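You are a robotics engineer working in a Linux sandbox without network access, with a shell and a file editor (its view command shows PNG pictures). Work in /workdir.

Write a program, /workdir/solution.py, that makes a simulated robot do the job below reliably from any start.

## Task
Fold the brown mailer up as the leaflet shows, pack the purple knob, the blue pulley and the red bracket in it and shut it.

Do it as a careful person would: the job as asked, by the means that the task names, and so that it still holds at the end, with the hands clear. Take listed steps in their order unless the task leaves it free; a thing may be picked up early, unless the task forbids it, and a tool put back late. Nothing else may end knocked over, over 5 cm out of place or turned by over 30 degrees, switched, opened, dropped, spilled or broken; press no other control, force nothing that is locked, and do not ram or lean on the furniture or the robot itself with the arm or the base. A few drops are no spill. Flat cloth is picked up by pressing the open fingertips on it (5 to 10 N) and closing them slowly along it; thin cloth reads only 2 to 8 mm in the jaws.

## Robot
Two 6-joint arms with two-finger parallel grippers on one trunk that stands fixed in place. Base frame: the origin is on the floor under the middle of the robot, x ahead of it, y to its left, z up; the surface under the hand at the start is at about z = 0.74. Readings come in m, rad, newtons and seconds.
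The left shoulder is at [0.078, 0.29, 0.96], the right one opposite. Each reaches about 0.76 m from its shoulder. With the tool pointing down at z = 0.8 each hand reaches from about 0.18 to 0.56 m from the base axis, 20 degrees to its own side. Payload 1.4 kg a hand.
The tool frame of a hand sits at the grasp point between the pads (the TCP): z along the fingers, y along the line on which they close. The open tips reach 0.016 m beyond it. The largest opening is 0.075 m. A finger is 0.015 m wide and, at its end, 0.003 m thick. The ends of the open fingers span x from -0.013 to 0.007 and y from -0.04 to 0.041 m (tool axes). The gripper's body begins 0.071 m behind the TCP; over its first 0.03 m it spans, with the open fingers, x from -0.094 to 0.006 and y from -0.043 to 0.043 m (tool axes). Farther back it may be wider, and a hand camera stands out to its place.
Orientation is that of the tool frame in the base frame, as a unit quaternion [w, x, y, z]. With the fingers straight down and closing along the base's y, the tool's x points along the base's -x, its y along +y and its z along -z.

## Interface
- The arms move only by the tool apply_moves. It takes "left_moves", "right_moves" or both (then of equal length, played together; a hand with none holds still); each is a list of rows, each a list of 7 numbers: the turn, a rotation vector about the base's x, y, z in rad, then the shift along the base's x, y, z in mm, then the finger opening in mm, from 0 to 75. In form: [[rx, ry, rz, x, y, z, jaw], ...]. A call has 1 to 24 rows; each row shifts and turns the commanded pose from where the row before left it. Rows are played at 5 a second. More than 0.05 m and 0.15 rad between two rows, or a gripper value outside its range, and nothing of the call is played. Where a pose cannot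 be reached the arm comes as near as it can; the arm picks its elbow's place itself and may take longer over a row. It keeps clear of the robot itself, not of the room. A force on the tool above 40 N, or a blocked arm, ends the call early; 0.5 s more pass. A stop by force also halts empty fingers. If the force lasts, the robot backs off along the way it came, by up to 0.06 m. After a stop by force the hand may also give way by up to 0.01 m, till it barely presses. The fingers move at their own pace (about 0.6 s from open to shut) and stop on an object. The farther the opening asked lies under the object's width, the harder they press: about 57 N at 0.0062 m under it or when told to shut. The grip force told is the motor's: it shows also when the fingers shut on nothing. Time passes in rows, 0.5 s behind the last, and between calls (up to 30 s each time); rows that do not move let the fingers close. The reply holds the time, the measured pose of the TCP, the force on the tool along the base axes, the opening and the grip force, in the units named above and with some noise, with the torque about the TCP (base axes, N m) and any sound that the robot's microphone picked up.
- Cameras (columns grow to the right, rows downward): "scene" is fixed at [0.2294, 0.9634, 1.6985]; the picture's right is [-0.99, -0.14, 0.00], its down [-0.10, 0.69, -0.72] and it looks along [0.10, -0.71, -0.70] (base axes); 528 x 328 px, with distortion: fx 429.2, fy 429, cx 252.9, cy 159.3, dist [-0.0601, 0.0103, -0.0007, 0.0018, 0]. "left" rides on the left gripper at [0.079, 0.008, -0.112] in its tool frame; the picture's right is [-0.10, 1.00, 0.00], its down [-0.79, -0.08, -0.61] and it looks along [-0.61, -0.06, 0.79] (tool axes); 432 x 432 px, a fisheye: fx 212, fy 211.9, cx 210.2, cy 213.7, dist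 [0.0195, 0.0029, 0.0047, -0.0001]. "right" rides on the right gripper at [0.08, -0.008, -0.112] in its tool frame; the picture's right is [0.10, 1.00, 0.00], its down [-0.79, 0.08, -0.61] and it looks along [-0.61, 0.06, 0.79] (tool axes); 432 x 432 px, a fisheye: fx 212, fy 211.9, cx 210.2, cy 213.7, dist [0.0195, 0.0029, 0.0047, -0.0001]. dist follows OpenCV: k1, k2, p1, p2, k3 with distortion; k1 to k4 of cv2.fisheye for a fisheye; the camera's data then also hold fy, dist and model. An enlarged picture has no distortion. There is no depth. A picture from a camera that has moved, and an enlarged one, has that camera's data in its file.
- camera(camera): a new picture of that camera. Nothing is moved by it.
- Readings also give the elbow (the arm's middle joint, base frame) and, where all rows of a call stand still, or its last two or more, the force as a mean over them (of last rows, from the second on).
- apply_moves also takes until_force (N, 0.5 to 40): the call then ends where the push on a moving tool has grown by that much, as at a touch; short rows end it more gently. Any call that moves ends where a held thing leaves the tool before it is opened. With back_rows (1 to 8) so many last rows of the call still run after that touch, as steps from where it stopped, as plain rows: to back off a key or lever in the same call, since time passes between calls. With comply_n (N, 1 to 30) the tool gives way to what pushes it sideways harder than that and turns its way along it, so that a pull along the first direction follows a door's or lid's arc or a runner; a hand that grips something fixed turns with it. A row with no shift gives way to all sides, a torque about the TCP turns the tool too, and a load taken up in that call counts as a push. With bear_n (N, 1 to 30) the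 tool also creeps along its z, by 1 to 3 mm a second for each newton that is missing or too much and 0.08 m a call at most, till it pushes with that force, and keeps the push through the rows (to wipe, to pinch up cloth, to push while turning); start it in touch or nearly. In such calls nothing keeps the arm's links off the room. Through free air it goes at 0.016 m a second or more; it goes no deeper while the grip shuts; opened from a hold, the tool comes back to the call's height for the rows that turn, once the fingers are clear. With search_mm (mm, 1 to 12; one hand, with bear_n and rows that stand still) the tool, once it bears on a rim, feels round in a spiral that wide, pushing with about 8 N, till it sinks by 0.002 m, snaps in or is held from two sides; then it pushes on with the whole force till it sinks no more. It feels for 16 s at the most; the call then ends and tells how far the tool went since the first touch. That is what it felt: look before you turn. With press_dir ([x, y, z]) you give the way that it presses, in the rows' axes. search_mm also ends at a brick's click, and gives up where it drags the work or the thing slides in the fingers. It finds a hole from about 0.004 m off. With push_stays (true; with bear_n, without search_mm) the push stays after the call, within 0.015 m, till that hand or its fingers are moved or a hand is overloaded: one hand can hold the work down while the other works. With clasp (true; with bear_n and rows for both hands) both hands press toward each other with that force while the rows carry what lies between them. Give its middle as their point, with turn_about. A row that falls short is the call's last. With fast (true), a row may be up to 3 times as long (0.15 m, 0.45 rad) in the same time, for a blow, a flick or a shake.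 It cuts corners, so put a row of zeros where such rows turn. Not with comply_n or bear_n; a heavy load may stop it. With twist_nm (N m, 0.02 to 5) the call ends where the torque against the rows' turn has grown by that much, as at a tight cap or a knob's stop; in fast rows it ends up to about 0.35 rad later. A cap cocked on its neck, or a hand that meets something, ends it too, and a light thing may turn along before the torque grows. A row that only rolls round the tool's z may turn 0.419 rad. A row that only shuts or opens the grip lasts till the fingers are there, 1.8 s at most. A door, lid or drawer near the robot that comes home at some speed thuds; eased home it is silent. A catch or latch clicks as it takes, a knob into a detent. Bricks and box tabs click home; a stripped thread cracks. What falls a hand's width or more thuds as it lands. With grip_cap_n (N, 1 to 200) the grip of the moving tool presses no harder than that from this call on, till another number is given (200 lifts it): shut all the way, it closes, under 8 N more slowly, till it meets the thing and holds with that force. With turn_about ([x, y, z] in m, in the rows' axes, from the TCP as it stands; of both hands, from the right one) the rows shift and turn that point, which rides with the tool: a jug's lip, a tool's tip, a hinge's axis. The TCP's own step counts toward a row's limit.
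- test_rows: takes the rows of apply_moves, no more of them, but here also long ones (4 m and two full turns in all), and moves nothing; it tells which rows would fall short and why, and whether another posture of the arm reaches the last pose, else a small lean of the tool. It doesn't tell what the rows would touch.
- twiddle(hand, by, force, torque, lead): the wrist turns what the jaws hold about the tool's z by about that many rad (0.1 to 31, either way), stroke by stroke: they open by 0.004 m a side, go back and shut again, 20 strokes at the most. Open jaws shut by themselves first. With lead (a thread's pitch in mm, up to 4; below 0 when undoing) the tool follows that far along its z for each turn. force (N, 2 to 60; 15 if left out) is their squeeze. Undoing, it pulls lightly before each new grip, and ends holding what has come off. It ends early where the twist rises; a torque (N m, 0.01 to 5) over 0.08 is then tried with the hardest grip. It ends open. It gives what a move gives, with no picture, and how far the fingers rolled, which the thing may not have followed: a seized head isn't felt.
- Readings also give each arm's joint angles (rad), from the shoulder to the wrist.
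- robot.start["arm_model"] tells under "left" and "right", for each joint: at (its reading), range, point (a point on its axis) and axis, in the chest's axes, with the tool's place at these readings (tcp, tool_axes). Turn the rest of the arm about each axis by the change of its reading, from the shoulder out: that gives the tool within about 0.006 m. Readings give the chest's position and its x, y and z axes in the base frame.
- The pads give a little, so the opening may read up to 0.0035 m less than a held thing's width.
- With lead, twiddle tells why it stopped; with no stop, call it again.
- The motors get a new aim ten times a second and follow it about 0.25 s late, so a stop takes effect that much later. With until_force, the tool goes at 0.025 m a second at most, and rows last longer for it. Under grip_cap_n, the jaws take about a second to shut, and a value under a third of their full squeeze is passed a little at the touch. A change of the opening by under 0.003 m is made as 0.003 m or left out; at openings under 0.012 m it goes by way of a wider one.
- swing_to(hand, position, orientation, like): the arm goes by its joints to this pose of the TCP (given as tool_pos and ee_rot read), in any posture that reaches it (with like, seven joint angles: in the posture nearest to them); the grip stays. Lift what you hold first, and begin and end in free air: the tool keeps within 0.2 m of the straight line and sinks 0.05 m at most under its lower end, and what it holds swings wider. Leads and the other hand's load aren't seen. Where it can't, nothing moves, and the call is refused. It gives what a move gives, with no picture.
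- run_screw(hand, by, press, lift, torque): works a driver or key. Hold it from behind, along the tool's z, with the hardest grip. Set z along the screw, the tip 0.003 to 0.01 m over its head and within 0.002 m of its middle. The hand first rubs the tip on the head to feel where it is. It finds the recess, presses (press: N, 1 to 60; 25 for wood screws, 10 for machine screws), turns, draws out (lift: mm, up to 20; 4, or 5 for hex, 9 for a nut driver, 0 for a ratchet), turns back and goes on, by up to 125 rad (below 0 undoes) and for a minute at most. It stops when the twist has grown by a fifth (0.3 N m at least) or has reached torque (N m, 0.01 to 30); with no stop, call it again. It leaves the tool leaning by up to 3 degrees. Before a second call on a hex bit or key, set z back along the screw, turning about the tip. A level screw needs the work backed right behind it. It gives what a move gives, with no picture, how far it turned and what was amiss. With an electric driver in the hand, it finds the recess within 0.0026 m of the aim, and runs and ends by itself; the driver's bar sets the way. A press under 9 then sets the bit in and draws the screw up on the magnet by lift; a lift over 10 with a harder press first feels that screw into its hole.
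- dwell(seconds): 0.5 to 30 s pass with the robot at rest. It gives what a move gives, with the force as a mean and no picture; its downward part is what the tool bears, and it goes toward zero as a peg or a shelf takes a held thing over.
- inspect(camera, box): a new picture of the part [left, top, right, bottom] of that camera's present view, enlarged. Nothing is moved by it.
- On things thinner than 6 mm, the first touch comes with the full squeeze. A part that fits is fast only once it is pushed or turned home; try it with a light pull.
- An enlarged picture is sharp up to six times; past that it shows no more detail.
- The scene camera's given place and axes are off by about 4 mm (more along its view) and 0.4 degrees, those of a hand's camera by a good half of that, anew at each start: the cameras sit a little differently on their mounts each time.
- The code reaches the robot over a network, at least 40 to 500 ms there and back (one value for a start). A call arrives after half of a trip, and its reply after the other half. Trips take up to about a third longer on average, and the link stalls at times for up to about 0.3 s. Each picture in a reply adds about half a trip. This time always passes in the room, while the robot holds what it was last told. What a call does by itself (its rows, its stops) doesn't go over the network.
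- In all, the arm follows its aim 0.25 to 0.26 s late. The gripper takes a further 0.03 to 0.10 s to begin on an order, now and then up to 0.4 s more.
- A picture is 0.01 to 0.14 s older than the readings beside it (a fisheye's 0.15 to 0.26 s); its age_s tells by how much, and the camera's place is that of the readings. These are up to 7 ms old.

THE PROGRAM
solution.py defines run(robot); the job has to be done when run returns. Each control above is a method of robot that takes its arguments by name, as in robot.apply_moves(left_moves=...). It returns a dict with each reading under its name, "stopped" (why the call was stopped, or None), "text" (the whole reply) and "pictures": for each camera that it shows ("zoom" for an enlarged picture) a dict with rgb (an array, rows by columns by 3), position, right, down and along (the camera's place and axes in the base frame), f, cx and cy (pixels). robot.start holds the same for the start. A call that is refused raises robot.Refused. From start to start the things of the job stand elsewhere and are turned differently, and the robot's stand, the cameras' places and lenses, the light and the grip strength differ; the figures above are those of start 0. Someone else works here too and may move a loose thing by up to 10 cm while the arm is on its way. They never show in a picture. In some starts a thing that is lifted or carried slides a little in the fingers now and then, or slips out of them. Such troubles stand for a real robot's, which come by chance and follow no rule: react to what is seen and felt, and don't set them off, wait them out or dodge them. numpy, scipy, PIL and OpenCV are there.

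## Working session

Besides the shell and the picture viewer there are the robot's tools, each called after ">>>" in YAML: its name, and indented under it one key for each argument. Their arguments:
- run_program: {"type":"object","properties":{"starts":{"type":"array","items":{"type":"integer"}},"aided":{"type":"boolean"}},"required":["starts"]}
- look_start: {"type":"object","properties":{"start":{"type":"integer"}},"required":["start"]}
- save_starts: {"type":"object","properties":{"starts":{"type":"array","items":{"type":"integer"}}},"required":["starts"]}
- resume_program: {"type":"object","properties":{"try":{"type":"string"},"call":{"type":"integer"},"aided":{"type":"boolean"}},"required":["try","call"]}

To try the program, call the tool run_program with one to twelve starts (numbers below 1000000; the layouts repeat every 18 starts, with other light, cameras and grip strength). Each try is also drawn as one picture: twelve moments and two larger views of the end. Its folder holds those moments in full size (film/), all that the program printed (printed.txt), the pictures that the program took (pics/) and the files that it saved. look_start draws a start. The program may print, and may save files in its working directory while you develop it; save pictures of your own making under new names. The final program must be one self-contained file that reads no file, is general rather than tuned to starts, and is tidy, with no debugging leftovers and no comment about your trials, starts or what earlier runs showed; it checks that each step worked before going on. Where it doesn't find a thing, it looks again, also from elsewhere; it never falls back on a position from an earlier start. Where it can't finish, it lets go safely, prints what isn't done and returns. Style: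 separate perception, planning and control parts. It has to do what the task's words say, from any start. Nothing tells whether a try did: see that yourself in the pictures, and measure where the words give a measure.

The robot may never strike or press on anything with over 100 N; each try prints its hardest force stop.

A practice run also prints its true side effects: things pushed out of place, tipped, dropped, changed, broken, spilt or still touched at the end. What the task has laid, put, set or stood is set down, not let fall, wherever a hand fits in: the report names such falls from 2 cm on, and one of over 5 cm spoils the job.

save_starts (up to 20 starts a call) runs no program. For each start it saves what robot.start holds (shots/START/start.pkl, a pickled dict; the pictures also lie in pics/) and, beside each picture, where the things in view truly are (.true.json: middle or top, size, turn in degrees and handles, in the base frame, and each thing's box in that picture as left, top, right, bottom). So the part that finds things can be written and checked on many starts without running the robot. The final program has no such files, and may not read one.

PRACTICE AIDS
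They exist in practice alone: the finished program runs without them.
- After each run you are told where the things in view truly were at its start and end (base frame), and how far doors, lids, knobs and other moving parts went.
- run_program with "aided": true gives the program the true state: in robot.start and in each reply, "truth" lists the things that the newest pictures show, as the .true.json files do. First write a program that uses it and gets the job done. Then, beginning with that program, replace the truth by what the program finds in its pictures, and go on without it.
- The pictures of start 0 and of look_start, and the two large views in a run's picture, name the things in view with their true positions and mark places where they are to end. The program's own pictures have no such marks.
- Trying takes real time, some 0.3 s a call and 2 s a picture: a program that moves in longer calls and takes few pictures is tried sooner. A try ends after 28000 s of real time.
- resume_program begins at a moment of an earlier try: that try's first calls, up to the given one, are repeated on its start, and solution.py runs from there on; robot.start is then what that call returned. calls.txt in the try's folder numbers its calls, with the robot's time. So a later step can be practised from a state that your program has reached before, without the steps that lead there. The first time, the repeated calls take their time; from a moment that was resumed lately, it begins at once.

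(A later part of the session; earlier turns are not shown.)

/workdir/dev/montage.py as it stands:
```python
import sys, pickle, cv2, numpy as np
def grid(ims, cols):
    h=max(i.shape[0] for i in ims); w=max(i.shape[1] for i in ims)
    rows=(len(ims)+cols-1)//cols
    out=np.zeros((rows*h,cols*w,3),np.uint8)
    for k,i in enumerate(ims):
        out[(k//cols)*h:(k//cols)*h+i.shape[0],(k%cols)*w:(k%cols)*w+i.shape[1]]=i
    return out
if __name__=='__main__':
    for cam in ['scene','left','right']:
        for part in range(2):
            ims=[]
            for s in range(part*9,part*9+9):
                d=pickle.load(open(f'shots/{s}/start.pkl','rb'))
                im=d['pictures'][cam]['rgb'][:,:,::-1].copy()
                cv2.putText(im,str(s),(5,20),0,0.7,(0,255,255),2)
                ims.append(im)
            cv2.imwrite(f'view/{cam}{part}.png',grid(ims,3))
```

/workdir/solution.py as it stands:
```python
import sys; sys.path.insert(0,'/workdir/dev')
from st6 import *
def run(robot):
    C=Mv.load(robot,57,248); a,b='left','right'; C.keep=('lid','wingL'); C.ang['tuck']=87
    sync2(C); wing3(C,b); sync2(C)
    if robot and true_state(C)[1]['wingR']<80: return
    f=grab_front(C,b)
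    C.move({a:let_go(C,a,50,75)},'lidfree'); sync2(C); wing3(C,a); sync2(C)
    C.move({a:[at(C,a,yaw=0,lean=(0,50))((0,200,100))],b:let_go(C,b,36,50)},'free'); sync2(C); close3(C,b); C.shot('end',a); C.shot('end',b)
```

View /workdir/start0/pics/000_scene.png

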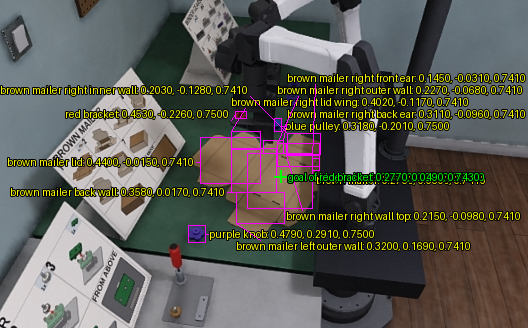

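```bash
cd /workdir; cat dev/topv.py dev/mont.py dev/dry.py; python3 dev/topv.py 0 1 2 3 4 5 6 7 8 && ls -la view/a.png
```

```text
from geo import *
import pickle,sys
ims=[]
for s in map(int,sys.argv[1:]):
    d=pickle.load(open(f'/workdir/shots/{s}/start.pkl','rb')); c=Cam(d['pictures']['scene'])
    X,Y=np.meshgrid(np.arange(800,60,-2.5),np.arange(750,-650,-2.5),indexing='ij')
    px=c.proj(np.stack([X,Y,X*0+TABLE],-1)).astype('f4'); im=cv2.remap(c.rgb[:,:,::-1].copy(),px[...,0],px[...,1],cv2.INTER_LINEAR)
    im=(255*(im/255)**0.75).astype(np.uint8)
    for x in range(100,800,100):
        for y in range(-600,800,100): cv2.circle(im,(int((750-y)/2.5),int((800-x)/2.5)),2 if y==0 or x==400 else 1,(0,255,255),-1)
    cv2.putText(im,str(s),(4,20),0,0.7,(0,255,255),2); ims.append(im)
while len(ims)%3: ims.append(ims[0]*0)
cv2.imwrite('/workdir/view/a.png',np.vstack([np.hstack(ims[i:i+3]) for i in range(0,len(ims),3)]))
import sys,glob,cv2
sys.path.insert(0,'/workdir/dev')
from montage import grid
f=sorted(sum([glob.glob(a) for a in sys.argv[3:]],[]))
sc=float(sys.argv[2])
ims=[cv2.resize(cv2.imread(x),None,fx=sc,fy=sc,interpolation=cv2.INTER_AREA if sc<1 else cv2.INTER_CUBIC) for x in f]
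cv2.imwrite('/workdir/view/a.png',grid(ims,int(sys.argv[1])))
"""dry run of solution.py: python3 dev/dry.py"""
import sys,os,runpy
sys.path.insert(0,'/workdir/dev')
os.makedirs('/tmp/dry',exist_ok=True); os.chdir('/tmp/dry')
runpy.run_path('/workdir/solution.py')['run'](None)
-rw-r--r-- 1 agent agent 1709091 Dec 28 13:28 view/a.png
```

```bash
cd /workdir; for r in 021 022 038 040 041 049; do d=$(ls -d runs/${r}_* | head -1); echo "=== $d"; cut -c1-210 $d/log.txt | head -30; done; cat runs/021*/solution.py; cat runs/043*/solution.py
```

```text
=== runs/021_start13
[19 t28] touch l:e(-3,0,-1) F(-1,1,6) r:e(-3,-3,-1) F(0,-1,13)  box(0,0,0) 
[19 t28] level left -0.5
[20 t30] edge l:e(-3,2,1) F(5,3,5)  box(0,0,0) 
[21 t32] carry l:e(-4,-2,-5) F(-1,4,-3) wingL=10 box(0,0,0) 
[22 t34] carry l:e(-1,-20,6) F(-1,1,-1) r(-2,-1,-1) wingL=0 box(0,0,0) 
[23 t38] ready l:e(-1,1,-1) F(-5,0,1) r:e(-2,-4,0) F(-3,-6,24)  box(-1,-1,0) 
[24 t40] wedge l:e(2,23,-0) F(4,7,1) r(1,1,2)  box(-1,-1,0) 
[25 t42] a25 l:e(-1,-1,2) F(-5,-0,1)  box(2,-3,-2) 
[27 t45] a55 l:e(-2,-1,-3) F(5,1,-2)  box(2,-3,-2) 
[28 t47] a85 l:e(-2,-0,-1) F(4,0,-1)  box(2,-3,-2) 
[29 t48] a115 l:e(-3,-2,-1) F(2,1,-1)  box(2,-3,-2) 
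[31 t50] a140 l:e(-2,-0,-1) F(3,-0,-1)  box(2,-3,-2) 
[34 t59] free l:e(-1,-0,-0) F(-3,-0,1)  box(2,-3,-2) 
=== runs/022_start13
[21 t31] pre l:e(-4,-6,1) F(5,6,6) r:e(-4,-4,-2) F(-2,-5,24)  box(0,0,0) 
[22 t32] a5 l:e(-4,-6,2) F(-5,9,-2) wingL=3 box(0,0,0) 
[22 t32] tip 5.8 card 2.5
[23 t34] a10 l:e(-3,-5,0) F(6,5,-1) wingL=6 box(0,0,0) 
[23 t34] tip 9.0 card 5.2
[24 t35] a15 l:e(-4,-5,-3) F(1,6,-2)  box(0,0,0) 
[24 t35] tip 9.9 card 6.1
[25 t36] a20 l:e(-3,-5,-3) F(-0,8,-2) wingL=12 box(0,0,0) 
[25 t36] tip 14.2 card 10.4
[26 t37] a25 l:e(-4,-5,-0) F(-2,7,-2) wingL=20 box(0,0,0) 
[26 t37] tip 20.3 card 16.8
[27 t38] a30 l:e(-3,-4,-1) F(-2,9,-0) wingL=24 box(0,0,0) 
[27 t38] tip 23.8 card 20.3
[28 t39] a36 l:e(-3,-5,1) F(1,7,-0) wingL=33 box(0,0,0) 
[28 t39] tip 29.9 card 26.6
[29 t40] a42 l:e(-3,-10,8) F(-2,7,2) wingL=50 box(0,0,0) 
[29 t40] tip 40.6 card 37.7
[30 t42] off l:e(-4,1,-7) F(2,-2,-0) wingL=22 box(0,0,0) 
=== runs/038_start13
[32 t46] ready l:e(-2,1,-1) F(-1,0,1) r:e(-0,-7,-1) F(-2,-3,22) wingL=22 box(-1,-0,0) 
[34 t49] pinch l:e(-3,-2,1) F(-0,2,0) w2.2 wingL=33 box(0,0,0) 
[36 t54] 98 l:e(4,1,1) F(3,1,-1) w2.2 back=92 lid=5 wingL=11 box(-1,-0,0) 
[38 t57] 55 l:e(-0,4,-3) F(-4,0,2) r(2,-0,0) w2.2 back=50 wingL=19 box(-1,-0,0) 
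[39 t58] off r:e(-1,-1,0) F(-0,0,-2)  box(0,-3,1) tilt1
[40 t60] moved l:e(-7,-1,-7) F(-2,-1,-0) r(-0,2,0) w2.2 back=48 wingL=15 box(25,-6,10) 
[40 t60] refit 179.9 4.6 [ 7.  5. -7.]
[42 t63] hold r:e(-1,-6,-1) F(-2,-3,24)  box(0,0,0) 
[44 t68] pitch l:e(-1,-2,-0) F(2,-1,-3) w2.2 front=50 back=46 lid=-3 wingL=9 box(-22,0,1) tilt51
[46 t70] off r:e(-1,-1,-0) F(3,3,-1) front=28 back=52 lid=1 wingL=7 box(-29,2,3) tilt40
[47 t74] down l:e(1,1,-1) F(-5,-1,1) w2.2 front=24 wingL=11 box(24,-21,10) tilt1
[47 t74] refit 179.2 6.7 [ 0.  2. -1.]
[49 t78] hold r:e(-2,-5,-1) F(-3,-2,24)  box(2,-0,2) 
[51 t80] 94 l:e(3,-3,2) F(7,-4,-2) w2.2 back=88 lid=5 wingL=3 box(2,-0,2) 
[53 t84] !!  {'the right forearm leant on something, up to 5 N': ''}
[53 t84] off l:e(2,-1,1) F(2,1,5) w2.2 r:e(-1,-1,-2) F(-2,2,-1) back=85 lid=10 wingL=1 box(0,0,4) 
[55 t86] 108 l:e(-6,-4,5) F(2,1,6) r(-2,1,-1) w2.2 back=96 wingL=-6 box(-4,-5,7) 
[57 t87] 122 l:e(-5,-6,8) F(-0,2,8) r(-2,0,-1) w2.2 back=108 wingL=-4 box(-7,-4,4) 
[59 t88] 137 l:e(-4,-9,7) F(-1,-1,8) r(-2,-0,-2) w2.2 back=130 lid=0 wingL=-2 box(-1,-7,2) 
[61 t90] 150 l:e(-2,-9,12) F(0,-1,7) r(-3,-1,-2) w2.2 back=137 lid=5 bearL=-2 wingL=0 box(-1,-6,2) 
[63 t97] held  bearL=-5 back=139 box(-1,-6,2) 
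[64 t100] 87 l:e(4,-9,10) F(-4,1,1) r(-2,-1,-1) w2.2 back=88 lid=0 bearL=-1 wingL=-5 box(9,-7,4) tilt2
[65 t102] free l:e(1,1,-0) F(-1,0,-1) wingL=5 back=80 box(9,-7,4) 
=== runs/040_start13
[42 t63] hold r:e(-3,-8,-1) F(-5,-3,25)  box(0,0,0) 
[44 t66] 94 l:e(0,-2,1) F(7,-1,-1) w2.2 back=92 lid=3 wingL=4 box(0,0,0) 
[46 t70] off l:e(0,-2,-0) F(2,-1,4) w2.2 r:e(2,0,1) F(-1,1,-3)  box(0,0,0) 
[48 t71] 122 l:e(-1,-2,4) F(1,1,4) w2.2 back=115 wingL=0 box(-3,0,0) 
[48 t71] IK lean left (6, array([ 21.,  33., 168., -85.,  49., -77.]))
[50 t73] 152 l:e(2,-5,13) F(0,4,8) r(3,0,-4) w2.2 back=138 lid=6 bearL=-2 wingL=-3 box(-2,-3,0) 
[51 t80] held  back=140 lid=3 bearL=-8 box(-2,-3,0) 
[52 t83] 84 l:e(-0,-2,3) F(-4,-1,0) w2.2 back=83 lid=-1 bearL=-1 wingL=2 front=3 box(-2,-1,0) 
[52 t83] refit 183.0 3.5 [-0. -1.  3.]
[53 t86] tilt l:e(1,1,-2) F(-6,0,0) w2.2 front=0 back=68 wingL=7 box(4,4,0) tilt12
[53 t86] air [394.  -8. 758.] [ 1. 12.  3.] {'front': 0.3, 'back': 67.7, 'lid': -0.8, 'tuck': -1.2, 'bearL': -1.1, 'fearL': 0.0, 'outerL': 0.0, 'topL': 0.0, 'innerL': -0.0, 'wingL': 6.8, 'bearR': 0.0, 'fearR': 
[54 t89] !!  {'right hand out of reach, approached as far as the arm can': "row 11 (row 11: the arm would meet the robot's body; short by 0.006 m and 0.07 rad)"}
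=== runs/041_start13
[52 t83] refit 183.0 3.5 [-0. -1.  3.]
[53 t86] tilt l:e(0,2,-6) F(4,1,-0) w2.2 front=0 back=68 wingL=0 box(7,26,21) tilt14
[53 t86] air 12.08427068120311 [[  0.995  -0.103   0.014  10.934]
 [  0.103   0.987  -0.122   2.297]
 [ -0.002   0.123   0.992 101.763]
 [  0.      0.      0.      1.   ]]
[54 t91] fork r:e(-1,1,-1) F(-4,-0,1)  box(2,-1,0) tilt14
[56 t94] pinch r:e(3,-0,7) F(-1,1,-1) w2.5 front=6 back=85 wingL=-2 box(10,-6,2) tilt32
[56 t94] front grip [-95.6  41.3   0.4] [1.  2.6 0.1]
[57 t98] down l:e(5,-5,5) F(-2,1,-0) r(-2,-2,-0) w2.2 r:e(8,-7,24) F(0,-2,19) r(-2,-1,-0) w2.5 front=90 back=82 fearR=-2 box(3,-48,-18) tilt2
[59 t100] press r:e(11,-3,24) F(-3,-2,23) r(-1,-3,-1) w2.5  box(24,-7,5) tilt3
[61 t102] free l:e(-0,-1,-0) F(-1,-0,0) front=88 back=80 wingL=7 box(24,-7,5) 
[61 t102] front grip [-95.1  38.9   0.6] [-0.3 -5.7  0.6]
[63 t104] placed r:e(13,-1,0) F(1,0,12) r(-0,-3,0) w2.5 back=78 box(14,0,0) 
=== runs/049_start13
[50 t75] land r:e(1,1,-1) F(9,2,0) back=136 lid=-3 bearL=-2 wingL=0 bearR=-2 box(-2,-1,0) 
[50 t75]   > land front=0.8 back=136.0 lid=-3.1 bearL=-1.6 fearL=0.0 outerL=0.0 topL=0.0 innerL=0.0 []
[52 t78] F7 r:e(4,-2,-2) F(3,1,4) l:e(-2,-2,4) F(-4,3,5) w2.2 back=138 bearL=-5 bearR=-5 box(-3,-1,0) 
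[52 t78]   > F front=0.7 back=138.0 lid=-1.9 bearL=-5.1 fearL=0.0 outerL=0.0 topL=0.0 innerL=0.0 []
[54 t81] F11 r:e(7,-3,-4) F(6,1,7) r(-1,-2,-0) l:e(-0,-2,7) F(-5,4,2) w2.2 back=141 lid=-1 bearL=-9 wingL=-2 bearR=-9 box(-3,-1,-1) 
[54 t81]   > F front=0.7 back=140.6 lid=-0.7 bearL=-9.4 fearL=0.0 outerL=0.0 topL=0.0 innerL=0.0 []
[54 t81] IK lean left (4, array([ 21.,  33., 168., -85.,  49., -79.]))
[56 t84] F15 r:e(13,-5,-7) F(3,-1,8) r(-1,-3,-0) l:e(2,-2,10) F(-5,7,5) r(2,0,-3) w2.2 back=143 bearL=-14 wingL=-4 bearR=-14 box(-3,-1,-1) 
[56 t84]   > F front=0.6 back=142.7 lid=0.2 bearL=-13.9 fearL=0.0 outerL=0.0 topL=0.0 innerL=0.0 []
[56 t84] IK lean left (8, array([ 21.,  34., 169., -85.,  49., -83.]))
[58 t86] F19 r:e(12,-6,-7) F(6,-1,15) r(-2,-3,-0) l:e(5,-1,13) F(-6,5,9) r(4,2,-4) w2.2 back=145 bearL=-20 wingL=-6 bearR=-20 box(-3,-2,-1) 
[58 t86]   > F front=0.6 back=145.4 lid=0.4 bearL=-20.4 fearL=0.0 outerL=0.0 topL=0.0 innerL=0.0 []
[59 t93]   > held front=0.6 back=147.0 lid=-1.5 bearL=-25.9 fearL=0.0 outerL=0.0 topL=0.0 innerL=-0.0 []
[60 t93] IK lean left (4, array([ 20.,  32., 168., -85.,  49., -76.]))
[62 t98] off r:e(1,-1,-2) F(-0,0,-1) l:e(-3,-4,2) F(-1,1,8) w2.2 lid=-5 bearL=-17 wingL=1 bearR=-17 back=141 box(-4,-3,-1) 
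[63 t100] 90 l:e(1,-3,2) F(-3,-0,0) w2.2 r:e(4,1,2) F(4,-1,1) back=92 lid=-1 bearL=-12 wingL=4 box(-2,-1,-2) 
[64 t102] let go l:e(0,1,2) F(2,-1,-1) back=87 box(-2,-1,-2) 
[64 t102]   > free front=0.7 back=86.6 lid=-0.3 bearL=-11.6 fearL=0.0 outerL=0.0 topL=0.0 innerL=-0.0 []
import sys; sys.path.insert(0,'/workdir/dev')
from steps import *
def run(robot):
    C=Mv.load(robot,6)
    back_wall(C)
import sys; sys.path.insert(0,'/workdir/dev')
from st4 import *
def run(robot):
    C=Mv.load(robot,40,46); g=Wing(C,'left',181); g.dv=4.6; back_crease(C,g); front_tilt(C,g); f=front_pinch(C,g)
    C.ang=dict(front=85,back=81); C.move({'right':[f(85,push=(0,0,-12))]}); sync(C,f); ears(C,'left'); sync(C); nudge(C,'left'); sync(C); flap(C,'left',f,u=-24)
```

View /workdir/view/a.png

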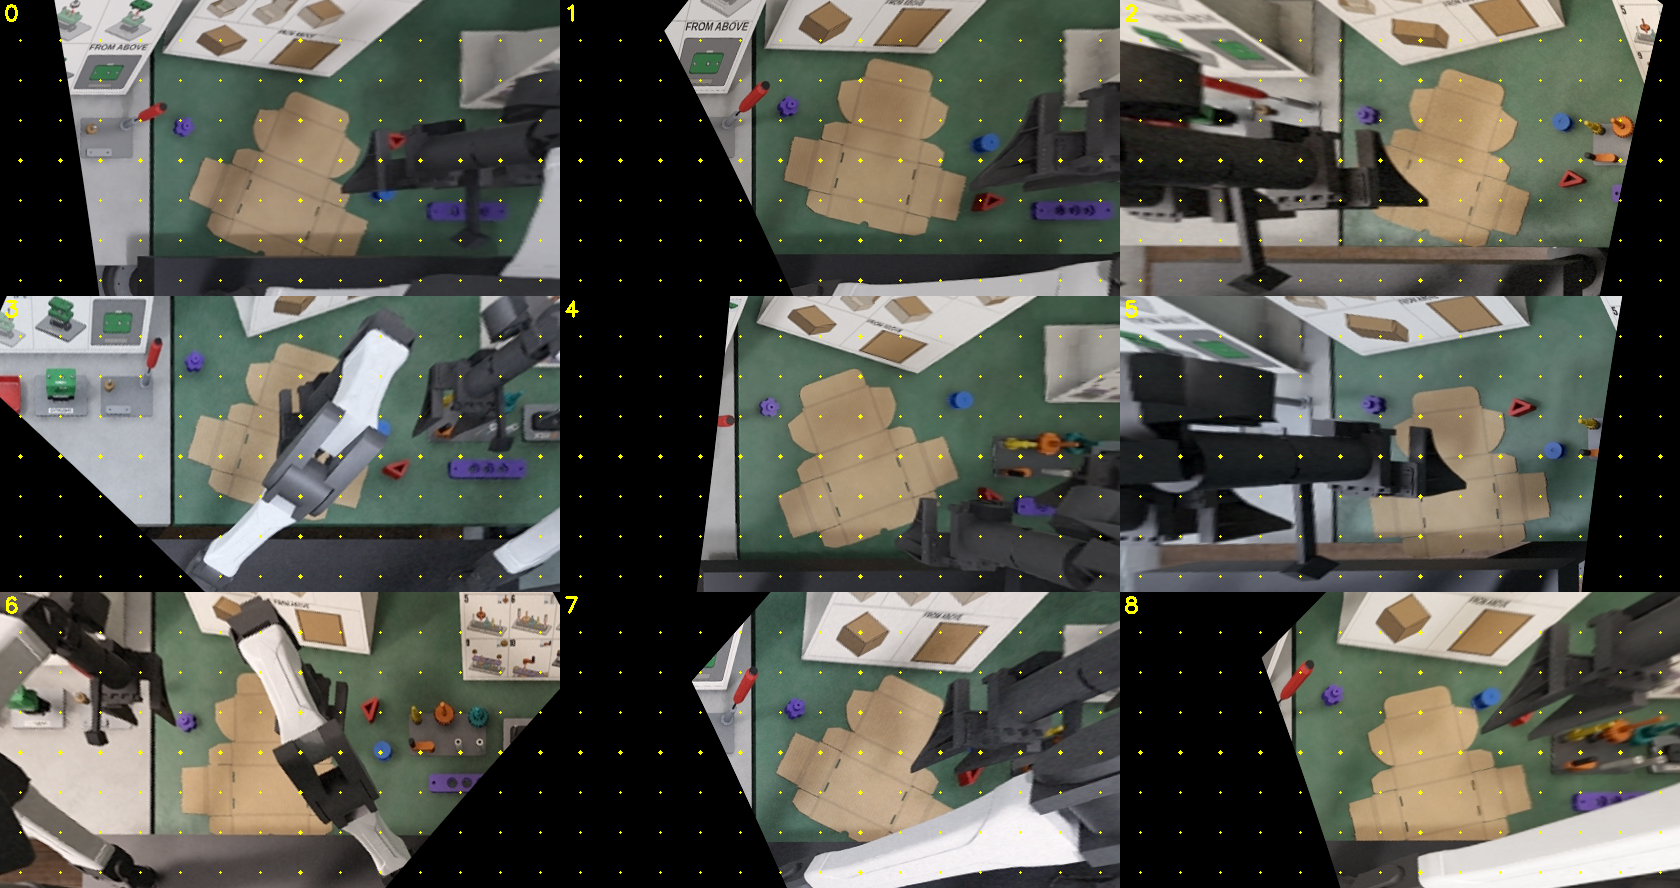

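```bash
cd /workdir; for r in 042 045 052 053 060; do d=$(ls -d runs/${r}_* | head -1); echo "=== $d"; cut -c1-190 $d/log.txt | head -44; done; cat runs/045*/solution.py
```

```text
=== runs/042_start13
[66 t106] hold r:e(1,-0,-0) F(-1,3,13) w2.5 front=84 box(0,-0,1) 
[66 t106] front grip [-94.3  40.2   2.7] [0.5 1.1 0.1]
[68 t111] f0 l:e(-3,2,-3) F(-2,1,1)  box(0,-0,0) 
[70 t115] f100 l:e(-3,-3,1) F(-4,2,1) fearL=104 box(0,-0,-1) 
[72 t118] fover l:e(-5,0,-0) F(1,1,1) fearL=159 box(0,-0,-1) 
[74 t120] foff l:e(-0,-1,0) F(-0,-1,-2) fearL=89 box(0,-0,-1) 
[76 t124] b0 l:e(-1,-1,-3) F(-1,1,2)  box(0,-0,-1) 
[78 t128] b100 l:e(-3,-3,1) F(2,-0,-2) back=76 bearL=99 wingL=10 box(1,-1,-1) 
[80 t133] bover l:e(7,-4,5) F(0,1,2) back=69 bearL=154 box(1,-1,-1) 
[82 t135] boff l:e(-2,-1,-3) F(2,-2,-1) bearL=85 box(1,-1,-1) 
[83 t138] lift l:e(-3,-3,-0) F(1,1,1) r:e(5,4,3) F(1,1,0) w2.5 front=60 box(1,2,0) tilt25
[84 t140] under l:e(-3,-1,-1) F(2,2,-2)  box(1,2,0) tilt25
[86 t142] down l:e(-4,0,-5) F(3,2,-2) r:e(4,2,0) F(-4,-0,14) w2.5 front=85 outerL=17 topL=8 innerL=7 box(5,2,0) 
[88 t146] up l:e(0,-1,1) F(-2,2,-2) bearL=88 outerL=86 box(5,2,0) 
[91 t149] t68 l:e(0,-6,2) F(-0,-1,4) r:e(5,2,0) F(-0,-0,13) w2.5 front=90 bearL=98 outerL=90 topL=46 innerL=26 box(5,2,0) 
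[93 t150] t90 l:e(-1,-2,1) F(-4,4,4) bearL=96 topL=35 innerL=62 box(5,2,0) 
[96 t152] i32 l:e(-1,2,12) F(-3,4,9) bearL=92 topL=18 innerL=94 box(5,2,0) 
[98 t154] i62 l:e(-0,-5,22) F(-3,10,13) r(-3,2,-1) w41.5 bearL=90 topL=11 innerL=108 box(5,2,0) 
[101 t158] shut l:e(1,-12,28) F(-2,3,15) r(-4,0,-1) w39.1 back=71 box(5,2,0) 
[101 t158] rce: 54.9
right_joint angles: [0.548, 0.567, 0.0, 1.915, 0.524, 1.155, -0.923]
right_elbow: [0.1981, -0.216, 1.1829]
left joints allow a turn about the tool's z of: [2.793, -1.396]
chest position: [-0.0004, 0.0001, 0.9601]
chest axes: [[1.0, 0.0, 0.0004], [0.0, 1.0, -0.0001], [-0.0004, 0.0001, 1.0]]
[104 t162] open l:e(1,-10,28) F(-3,3,15) r(-3,0,-0) w34.1 back=73 topL=16 innerL=110 box(5,2,0) 
=== runs/045_start13
[98 t162] front grip [-94.   53.2   2.2] [0.4 1.7 0.4]
[100 t165] 46 l:e(-5,0,-2) F(2,2,-2) r:e(1,0,0) F(-3,-2,12) w2.5 front=92 outerL=35 topL=9 innerL=8 box(1,0,-0) 
[102 t168] off l:e(2,2,2) F(-0,-0,-3) outerL=15 topL=1 innerL=1 box(1,0,-0) 
[102 t168]   > off front=92.0 back=74.6 lid=3.6 bearL=83.7 fearL=92.0 outerL=14.7 topL=1.3 innerL=1.3 []
[104 t172] n0 l:e(0,-0,2) F(9,1,-0) lid=1 box(1,0,-0) 
[106 t175] nudge l:e(-2,0,-1) F(4,1,-1) back=91 lid=5 outerL=12 wingL=20 box(1,0,-0) 
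[106 t175]   > n front=92.1 back=91.3 lid=5.1 bearL=83.7 fearL=92.0 outerL=12.3 topL=1.3 innerL=1.3 []
[108 t178] noff l:e(-1,-0,1) F(-4,-0,1) back=82 wingL=10 box(1,0,-0) 
[108 t178]   > n front=92.1 back=82.5 lid=1.3 bearL=83.8 fearL=92.0 outerL=12.3 topL=1.3 innerL=1.3 []
[110 t181] under l:e(-5,-1,-1) F(2,1,-2) r:e(1,-0,0) F(-1,0,12) w2.5  box(1,0,-0) 
[110 t181]   > under front=92.1 back=82.5 lid=5.1 bearL=83.8 fearL=92.0 outerL=12.3 topL=1.3 innerL=1.3 []
[112 t186] up l:e(-1,0,3) F(2,1,-2) bearL=88 outerL=84 topL=7 innerL=6 box(1,0,-0) 
[112 t186]   > up front=92.1 back=81.6 lid=1.3 bearL=88.3 fearL=92.0 outerL=84.1 topL=6.6 innerL=5.7 []
[114 t188] t68 l:e(-3,-4,1) F(-1,-0,2) bearL=90 outerL=90 topL=58 innerL=14 box(1,0,-0) 
[114 t188]   > t68 front=92.1 back=81.8 lid=1.1 bearL=90.4 fearL=92.1 outerL=89.7 topL=58.0 innerL=14.2 []
[116 t190] t90 l:e(-4,0,1) F(-4,6,6) outerL=88 topL=76 innerL=19 box(1,0,-0) 
[116 t190]   > t90 front=92.1 back=82.0 lid=1.2 bearL=90.3 fearL=92.1 outerL=87.9 topL=75.5 innerL=19.4 []
[118 t192] i32 l:e(-3,5,-0) F(-3,3,4) topL=78 innerL=53 box(1,0,-0) 
[118 t192]   > i32 front=91.4 back=82.3 lid=1.0 bearL=90.1 fearL=92.1 outerL=88.1 topL=77.6 innerL=52.7 []
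[120 t194] i62 l:e(-1,3,4) F(-3,3,3) innerL=78 box(1,0,-0) 
[120 t194]   > i62 front=91.4 back=82.8 lid=1.1 bearL=89.2 fearL=92.1 outerL=88.4 topL=76.8 innerL=77.9 []
[122 t196] i76 l:e(0,3,5) F(-2,1,4) w18.3 fearL=90 topL=74 innerL=94 box(1,0,-0) 
[122 t196]   > i76 front=91.4 back=82.9 lid=0.9 bearL=89.4 fearL=89.5 outerL=89.0 topL=74.4 innerL=94.2 []
[124 t198] !! stopped in row 4 (left hand): the held thing left the tool; the commanded pose is now the measured one {'stopped in row 4 (left hand)': 'the held thing left the tool; the comma
[124 t198] j12 l:e(0,0,0) F(-1,0,1) outerL=90 topL=69 innerL=109 box(1,0,-0) 
[124 t198]   > j12 front=91.5 back=83.1 lid=1.5 bearL=89.9 fearL=89.6 outerL=89.9 topL=69.4 innerL=108.8 []
[126 t200] shut l:e(1,2,7) F(-2,1,4) w8.4 innerL=111 box(2,-1,-0) 
[126 t200]   > shut front=91.5 back=83.2 lid=1.0 bearL=89.6 fearL=89.6 outerL=90.0 topL=69.1 innerL=111.0 []
[128 t202] open l:e(2,-3,5) F(-1,0,2) topL=65 innerL=95 box(2,-1,-0) 
[128 t202]   > open front=91.4 back=83.0 lid=1.3 bearL=89.3 fearL=89.5 outerL=88.6 topL=65.3 innerL=95.1 []
=== runs/052_start13
[172 t278] fork l:e(-5,5,-4) F(-1,1,1) topL=83 innerL=97 box(-0,0,0) 
[173 t279] grab l:e(-4,3,-3) F(-1,-0,-1) w8.7  box(0,1,0) 
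[177 t285] f0 r:e(-1,-1,-4) F(1,-1,2)  box(-1,0,0) 
[179 t290] fover r:e(-3,-4,-4) F(2,-0,0) fearR=156 box(-1,0,0) 
[181 t292] foff r:e(4,-1,-0) F(0,1,-2) fearR=86 back=89 box(-1,0,0) 
[183 t297] b0 r:e(-0,-1,-6) F(5,-2,-1) back=86 box(-1,0,-1) 
[185 t303] bover r:e(4,-1,0) F(-1,-0,0) back=88 bearR=158 box(-2,0,-1) 
[187 t305] boff r:e(4,-2,-1) F(-1,1,-1) bearR=86 box(-2,0,-1) 
[187 t305]   > ears front=87.1 back=87.9 lid=0.6 bearR=86.5 fearR=85.8 outerR=0.0 topR=0.0 innerR=0.0 []
[188 t309] tilt r:e(7,-3,12) F(-2,-2,9) l:e(-1,1,0) F(1,-1,1) w8.7  box(-1,2,-1) tilt7
[188 t309]   > tilt front=87.1 back=88.0 lid=0.5 bearR=86.5 fearR=85.8 outerR=0.0 topR=0.0 innerR=0.0 []
[189 t311] under r:e(0,1,-2) F(2,-1,-2)  box(-1,2,-1) tilt7
[189 t311]   > under front=87.1 back=88.0 lid=0.5 bearR=86.5 fearR=85.8 outerR=0.0 topR=0.0 innerR=0.0 []
[191 t313] down r:e(-0,0,-7) F(2,-2,-3) l:e(-4,2,-3) F(-3,2,9) w8.7 outerR=17 topR=8 innerR=7 box(1,3,0) tilt1
[191 t313]   > down front=87.2 back=88.1 lid=0.5 bearR=86.5 fearR=85.8 outerR=17.2 topR=7.9 innerR=7.0 []
[193 t316] up r:e(-1,-1,-3) F(3,-1,-0) bearR=89 fearR=89 outerR=82 box(1,3,0) 
[193 t316]   > up front=87.2 back=88.1 lid=0.6 bearR=88.8 fearR=88.7 outerR=82.0 topR=7.0 innerR=6.1 []
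[195 t319] t90 r:e(0,-1,-8) F(-3,-1,2) outerR=90 topR=89 innerR=11 box(1,3,0) 
[195 t319]   > t90 front=87.2 back=88.1 lid=0.6 bearR=89.8 fearR=89.8 outerR=90.3 topR=89.2 innerR=11.3 []
[197 t321] i32 r:e(2,-4,-2) F(-2,-0,3) outerR=88 topR=99 innerR=30 box(1,3,0) 
[197 t321]   > i32 front=87.2 back=88.2 lid=0.6 bearR=89.4 fearR=89.4 outerR=88.2 topR=98.6 innerR=29.9 []
[199 t323] i62 r:e(5,2,3) F(-1,-1,2) innerR=53 box(1,3,0) 
[199 t323]   > i62 front=87.2 back=88.3 lid=0.5 bearR=89.4 fearR=89.4 outerR=88.7 topR=98.2 innerR=52.6 []
[201 t325] !! stopped in row 4 (right hand): the held thing left the tool; the commanded pose is now the measured one {'stopped in row 4 (right hand)': 'the held thing left the tool; the com
[201 t325] i76 r:e(0,0,0) F(-0,0,0) topR=89 innerR=75 box(1,4,0) 
[201 t325]   > i76 front=87.2 back=88.2 lid=0.4 bearR=89.5 fearR=89.4 outerR=88.9 topR=88.7 innerR=75.3 []
[202 t328] shut r:e(5,7,8) F(-0,-1,6) r(2,-1,0) w14.6 outerR=90 topR=74 innerR=97 box(1,4,0) 
[202 t328]   > shut front=87.2 back=87.9 lid=0.7 bearR=89.8 fearR=89.8 outerR=90.3 topR=73.5 innerR=97.2 []
[203 t330] open r:e(6,5,7) F(-1,-0,2) outerR=88 topR=78 innerR=84 box(1,4,0) 
[203 t330]   > open front=87.2 back=88.0 lid=0.8 bearR=89.4 fearR=89.4 outerR=88.5 topR=78.4 innerR=84.3 []
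[204 t334] pre r:e(0,-0,-1) F(-2,-1,-0) bearR=86 fearR=86 outerR=51 topR=55 innerR=50 box(-1,2,0) 
[204 t334]   > pre front=87.2 back=88.1 lid=0.6 bearR=86.5 fearR=85.8 outerR=50.7 topR=54.6 innerR=49.6 []
[206 t337] press r:e(-2,-2,-2) F(-4,-1,19) outerR=48 topR=60 innerR=60 box(-1,2,0) 
[206 t337]   > press front=87.2 back=88.2 lid=0.6 bearR=86.7 fearR=87.4 outerR=47.5 topR=60.3 innerR=60.5 []
[207 t339] off r:e(-1,-2,-1) F(-1,-1,-3) topR=55 innerR=50 box(-1,2,0) 
[207 t339]   > off front=87.2 back=88.2 lid=0.5 bearR=86.5 fearR=85.9 outerR=47.5 topR=54.6 innerR=49.6 []
=== runs/053_start13
[201 t326] low r:e(7,1,0) F(-0,0,8) innerR=58 box(1,3,0) 
[201 t326]   > low front=87.2 back=88.1 lid=0.7 bearR=89.5 fearR=89.4 outerR=88.9 topR=98.1 innerR=57.5 []
[201 t326]    in [-17.1  67.7   5.3] out [-17.2 101.8   4.8] 0.0
[203 t328] shut r:e(7,4,-1) F(2,2,-1) w8.4 outerR=90 topR=71 innerR=109 box(-0,4,0) 
[203 t328]   > shut front=87.2 back=87.6 lid=0.4 bearR=89.6 fearR=89.6 outerR=89.9 topR=71.1 innerR=109.1 []
[203 t328]    in [-16.5  92.1   5.8] out [-16.4 100.5   5.7] 55.1
[205 t330] shut r:e(7,4,-1) F(2,2,0) w8.4  box(-0,4,0) 
[205 t330]   > shut front=87.2 back=87.6 lid=0.4 bearR=89.6 fearR=89.6 outerR=89.9 topR=71.1 innerR=109.0 []
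[205 t330]    in [-16.5  92.1   5.8] out [-16.4 100.5   5.7] 55.0
[207 t332] open r:e(4,-3,-2) F(-1,-0,-1) topR=77 innerR=102 box(-0,5,0) 
[207 t332]   > open front=87.2 back=87.5 lid=0.5 bearR=89.5 fearR=89.5 outerR=89.6 topR=77.1 innerR=102.0 []
[207 t332]    in [-24.7  88.5  69.5] out [-24.7 118.   69.4] 0.1
[209 t336] pre r:e(3,-1,-3) F(-2,-1,-0)  box(-0,5,0) 
[209 t336]   > pre front=87.2 back=87.5 lid=0.5 bearR=89.5 fearR=89.5 outerR=89.6 topR=77.9 innerR=101.3 []
[209 t336]    in [ -7.3 100.4  78.2] out [ -7.3 100.4  78.2] 42.7
[211 t340] !!  {'heard': 'click, click'}
[211 t340] press r:e(-0,-2,-1) F(-3,-1,20) front=89 topR=83 innerR=96 box(-0,5,0) 
[211 t340]   > press front=88.6 back=88.7 lid=0.1 bearR=89.6 fearR=89.6 outerR=89.9 topR=82.8 innerR=96.4 ['heard: click, click']
[211 t340]    in [ -5.5 101.3  60.8] out [ -5.5 101.3  60.8] 42.3
[213 t342] off r:e(2,-1,-2) F(-3,-2,-1)  box(-0,5,0) 
[213 t342]   > off front=88.7 back=88.4 lid=0.7 bearR=89.5 fearR=89.5 outerR=89.5 topR=82.8 innerR=96.4 []
[213 t342]    in [ -8.2 100.1  83.9] out [ -8.2 100.1  83.9] 42.1
=== runs/060_start13
[250 t393] w0 r:e(2,-0,5) F(2,-0,1) w58.3 tuck=87 box(-0,-0,-0) 
[252 t395] w44 r:e(-2,2,-5) F(5,-5,-1) l:e(-3,2,-6) F(0,2,6) w2.2 wingL=3 wingR=41 box(-2,1,-2) 
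[252 t395]   > w44 back=90.7 lid=2.3 tuck=87.2 wingL=2.6 wingR=40.6 [-2.0, 2.0, 1.0] [0.0, -0.0, -2.0]
[254 t397] w86 r:e(1,2,-2) F(3,-3,-1) l:e(-3,0,-6) F(1,3,6) w2.2 wingR=88 box(-2,1,-2) 
[254 t397]   > w86 back=90.7 lid=2.4 tuck=87.2 wingL=2.6 wingR=87.7 [-2.0, 1.0, 0.0] [-0.0, -0.0, -2.0]
[256 t399] w120 r:e(2,1,-2) F(3,-3,-1) l:e(-4,1,-6) F(-1,3,6) w2.2 wingR=126 box(-1,1,-1) 
[256 t399]   > w120 back=90.8 lid=2.5 tuck=87.2 wingL=2.1 wingR=126.5 [-2.0, 1.0, 0.0] [0.0, -0.0, -2.0]
[258 t401] wover r:e(0,-3,-3) F(-3,-2,1) l:e(-2,3,-6) F(-0,-0,5) w2.2 wingR=162 box(-0,1,-0) 
[258 t401]   > wover back=90.9 lid=2.1 tuck=87.2 wingL=1.5 wingR=161.5 [-1.0, 1.0, 1.0] [0.0, -0.0, -1.0]
[261 t410] woff r:e(5,-1,-2) F(4,-2,-2) l:e(-2,3,-6) F(-1,-0,5) w2.2 wingL=1 wingR=96 box(-0,1,-0) 
[261 t410]   > woff back=90.7 lid=2.0 tuck=87.2 wingL=1.4 wingR=95.5 [-0.0, 1.0, 0.0] [-0.0, -0.0, -1.0]
[265 t420] ffork r:e(2,-1,-4) F(-1,-2,2)  box(0,-0,0) 
[267 t423] fgrab r:e(1,-2,-4) F(0,-0,11) w2.2  box(0,-0,0) 
[269 t426] lidfree l:e(-1,-0,0) F(-0,-1,-1) wingL=4 box(0,-0,0) 
[271 t428] w0 l:e(-2,-1,2) F(4,1,-0)  box(-0,-0,0) 
[273 t430] w44 l:e(-8,-2,-3) F(5,4,-2) r:e(2,-1,-4) F(-3,-3,9) w2.2 front=91 lid=6 wingL=41 back=93 box(1,1,0) tilt1
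[273 t430]   > w44 back=91.2 lid=6.3 tuck=87.2 wingL=41.4 wingR=95.5 [1.0, 1.0, 2.0] [-0.0, -2.0, 0.0]
[275 t432] w86 l:e(-5,-4,0) F(3,3,0) r:e(1,-0,-4) F(-2,-3,9) w2.2 lid=1 wingL=92 back=91 box(1,1,0) 
[275 t432]   > w86 back=90.8 lid=1.4 tuck=87.2 wingL=91.5 wingR=95.5 [1.0, 0.0, 1.0] [0.0, -1.0, 0.0]
[277 t434] w120 l:e(-0,-1,1) F(3,2,-2) r:e(1,-1,-4) F(-0,-3,9) w2.2 lid=-1 wingL=118 box(1,1,0) 
[277 t434]   > w120 back=90.0 lid=-1.2 tuck=87.2 wingL=118.0 wingR=95.5 [1.0, 0.0, 0.0] [0.0, -0.0, -0.0]
[279 t436] wover l:e(2,5,1) F(-2,4,1) r:e(3,-3,-4) F(-1,-0,9) w2.2 lid=2 wingL=159 back=89 box(1,-0,-1) 
[279 t436]   > wover back=90.1 lid=1.9 tuck=87.1 wingL=159.1 wingR=95.5 [1.0, -0.0, 0.0] [-0.0, -0.0, -0.0]
[282 t445] woff l:e(0,0,3) F(3,1,-1) r:e(3,-3,-4) F(-2,-1,9) w2.2 lid=-1 wingL=94 box(2,-0,-1) 
[282 t445]   > woff back=89.9 lid=-1.0 tuck=87.1 wingL=94.3 wingR=95.5 [2.0, -0.0, 0.0] [0.0, -0.0, -0.0]
[283 t449] free l:e(-5,0,-1) F(3,-0,-1) r:e(1,-1,-2) F(-2,-0,-1)  box(0,-0,-0) 
[284 t452] c0 r:e(1,-4,-5) F(-7,-3,-3)  box(0,0,-0) 
[284 t452]   > c0 back=89.9 lid=-1.0 tuck=87.1 wingL=94.3 wingR=95.5 [0.0, 0.0, 0.0] [0.0, -0.0, -0.0]
[284 t452] J [32, 32, 32]
[286 t454] caged r:e(-1,-5,-16) F(-1,-2,2) lid=4 tuck=150 box(-1,-0,-0) 
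[286 t454]   > caged back=90.0 lid=4.4 tuck=150.4 wingL=94.3 wingR=95.4 [-0.0, 0.0, 0.0] [-0.0, -0.0, -0.0]
[286 t454] J [32, 30, 25]
[288 t457] c36 r:e(17,-5,-0) F(4,3,5) r(-1,-3,-1) w29.5 lid=20 tuck=148 back=91 box(-4,1,-0) 
[288 t457]   > c36 back=91.2 lid=19.9 tuck=148.4 wingL=94.3 wingR=95.4 [-3.0, 1.0, 0.0] [0.0, -0.0, -0.0]
[288 t457] J [25, 27, 28]
[290 t460] c76 r:e(10,1,7) F(-2,-2,6) r(0,-2,-0) w31.9 lid=68 tuck=146 box(-1,4,-1) 
[290 t460]   > c76 back=91.2 lid=67.9 tuck=146.3 wingL=94.2 wingR=95.4 [-1.0, 4.0, 0.0] [-0.0, -0.0, -1.0]
[290 t460] J [29, 30, 32, 34]
[292 t463] rel r:e(13,1,-2) F(-2,-1,2) r(0,-2,0) lid=73 tuck=102 box(-8,4,-1) 
[292 t463]   > rel back=91.1 lid=72.7 tuck=101.8 wingL=94.2 wingR=95.4 [-8.0, 4.0, -0.0] [0.0, -0.0, -1.0]
[292 t463] J [50, 62]
[294 t465] shut r:e(13,-1,-3) F(-1,-1,17) r(-1,-3,0) front=89 lid=91 tuck=93 box(-8,4,-1) 
[294 t465]   > shut back=91.0 lid=91.0 tuck=92.6 wingL=94.2 wingR=95.4 [-8.0, 4.0, -0.0] [-0.0, -0.0, -1.0]
[294 t465] J [62, 62, 62, 62, 62]
import sys; sys.path.insert(0,'/workdir/dev')
from st5 import *
def run(robot):
    C=Mv.load(robot,43,98); f=Front(C,'right',56,22); sync(C,f); h='left'; p=at(C,h,lean=(-10,50)); k=curler(C,h)
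    C.touch=('innerL','outerL','topL')
    C.move({h:[k(36,F=1),k(46,F=1)],'right':[f(92,push=(0,0,-12))]},'46',wait=3,ang=dict(outerL=46))
    C.move({h:[k(30),k(12),p((-32,245,10)),p((-25,250,70))]},'off',ang=dict(outerL=18)); full(C,'off')
    nudge2(C,h)
    roll(C,h,f)
```

```bash
cd /workdir; ls runs/*/v_*.pkl | wc -l; ls runs/04[1-9]*/v_*.pkl runs/05*/v_*.pkl runs/06*/v_*.pkl | tr '\n' ' '; cut -c1-200 runs/043*/log.txt | sed -n 8,22p; cut -c1-150 runs/057*/log.txt | grep tuck | head -24
```

```text
41
runs/042_start13/v_003_up.pkl runs/042_start13/v_004_t90.pkl runs/042_start13/v_005_i62.pkl runs/042_start13/v_006_shut.pkl runs/043_start13/v_001_air.pkl runs/043_start13/v_002_fork.pkl runs/043_start13/v_003_placed.pkl runs/043_start13/v_004_up.pkl runs/043_start13/v_005_t90.pkl runs/043_start13/v_006_i62.pkl runs/043_start13/v_007_shut.pkl runs/047_start13/v_004_fork.pkl runs/047_start13/v_005_hard.pkl runs/049_start13/v_001_held.pkl runs/051_start13/v_004_held.pkl runs/054_start13/v_006_end.pkl runs/055_start13/v_006_end.pkl runs/058_start13/v_007_end.pkl runs/059_start13/v_005_end.pkl runs/059_start13/v_006_end.pkl runs/060_start13/v_005_end.pkl runs/060_start13/v_006_end.pkl [57 t96] tilt l:e(0,3,-6) F(4,1,1) w2.2 back=69 wingL=0 box(9,24,24) tilt10
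[57 t96] air 7.835857023791781 [[  0.993  -0.117   0.013  12.129]
 [  0.118   0.987  -0.106   1.154]
 [ -0.001   0.107   0.994 103.974]
 [  0.      0.      0.      1.   ]]
[58 t100] pre r:e(-3,2,-6) F(1,1,3)  box(0,-1,0) tilt10
[60 t102] fork r:e(1,-1,-2) F(-3,1,1)  box(0,-1,0) tilt10
[62 t105] pinch r:e(4,0,6) F(0,1,-0) w2.5 front=7 wingL=-2 back=82 box(9,-3,1) tilt31
[62 t105] front grip [-94.1  52.8   0.7] [0.9 1.2 0.2]
[63 t110] down l:e(-0,-1,0) F(3,0,2) w2.2 r:e(2,2,1) F(0,-1,3) w2.5 front=90 back=79 wingL=3 bearR=-1 box(-15,-29,-24) 
[65 t111] press r:e(2,1,0) F(-2,-1,9) w2.5  box(0,2,0) 
[67 t113] free l:e(1,1,2) F(-5,-2,0)  box(0,2,0) 
[67 t113] front grip [-94.1  52.8   2.3] [-0.1  0.3 -0.1]
[69 t115] placed r:e(1,1,0) F(-2,0,11) w2.5  box(0,2,0) 
[72 t116] front grip [-94.   53.3   2.2] [-0.6  0.3  0.1]
[229 t369] t16 r:e(0,-3,-8) F(9,0,2) tuck=6 box(-1,1,-2) 
[229 t369]     tuck 6 lid 94 d 32 z -1 f [0.1 0.  3.8] trim [-0.1  0.1  0.8] 0.1
[231 t371] t32 r:e(4,-3,-5) F(7,-2,3) tuck=11 box(-3,2,-2) 
[231 t371]     tuck 11 lid 94 d 31 z -0 f [-0.7  0.6  5.3] trim [-0.5  0.4  1.2] 0.0
[233 t372] t48 r:e(8,-4,2) F(11,-0,7) tuck=14 box(-4,2,-3) 
[233 t372]     tuck 14 lid 95 d 31 z 0 f [-3.1  1.7  7.2] trim [-1.2  1.2  0.9] 0.0
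[235 t373] t64 r:e(8,-3,4) F(3,-4,8) tuck=30 box(-4,2,-3) 
[235 t373]     tuck 30 lid 95 d 27 z 1 f [-3.6  2.2  9.1] trim [-1.8  1.7  0.3] 0.1
[237 t375] t80 r:e(2,-1,-6) F(-0,-2,8) tuck=85 box(-4,2,-3) 
[237 t375]     tuck 85 lid 95 d 26 z -1 f [3.3 1.2 7.3] trim [-2.1  1.5  1.3] 0.1
[239 t376] t96 r:e(8,-0,-8) F(-4,-4,6) tuck=121 box(-4,2,-3) 
[239 t376]     tuck 121 lid 95 d 24 z -3 f [5.3 0.7 5. ] trim [-3.   1.1  2.7] 0.1
[241 t378] t110 r:e(0,-5,-25) F(1,1,4) r(-3,1,-0) tuck=136 box(-0,0,-1) 
[241 t378]     tuck 136 lid 94 d 50 z -2 f [ 1.1 -1.2  1.8] trim [-3.4  0.4  6.6] 0.7
[243 t379] t122 r:e(7,-5,-17) F(-6,-3,-1) r(-2,-1,-1) w38.1 tuck=142 box(2,-1,0) tilt1
[243 t379]     tuck 142 lid 93 d 46 z -1 f [-1.9 -0.9  1.5] trim [-4.2  0.2  9.2] 1.2
[245 t381] t132 r:e(13,-2,-8) F(-12,-2,-1) r(-1,-2,-1) w31.0 tuck=148 box(4,-2,1) tilt1
[245 t381]     tuck 148 lid 93 d 40 z -1 f [-3.9 -0.9  1.2] trim [-5.6 -0.  10.7] 2.0
[246 t387]   > over back=90.5 lid=1.8 tuck=146.7 wingL=0.6 wingR=1.3 [4.0, -1.0, 1.0] [-0.0, 1.0, 2.0]
[248 t390] toff r:e(3,-2,-4) F(4,2,0) tuck=87 box(3,-1,0) 
[248 t390]   > off back=90.4 lid=1.6 tuck=87.2 wingL=0.6 wingR=1.3 [3.0, -0.0, 0.0] [0.0, -0.0, 1.0]
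```

```bash
cd /workdir; python3 dev/mont.py 4 0.9 'runs/043*/s_00[1-6]*.png' 'runs/060*/s_*.png' && ls runs/043*/s_* runs/060*/s_*
```

```text
runs/043_start13/s_001_air.png
runs/043_start13/s_002_fork.png
runs/043_start13/s_003_placed.png
runs/043_start13/s_004_up.png
runs/043_start13/s_005_t90.png
runs/043_start13/s_006_i62.png
runs/043_start13/s_007_shut.png
runs/060_start13/s_005_end.png
runs/060_start13/s_006_end.png
```

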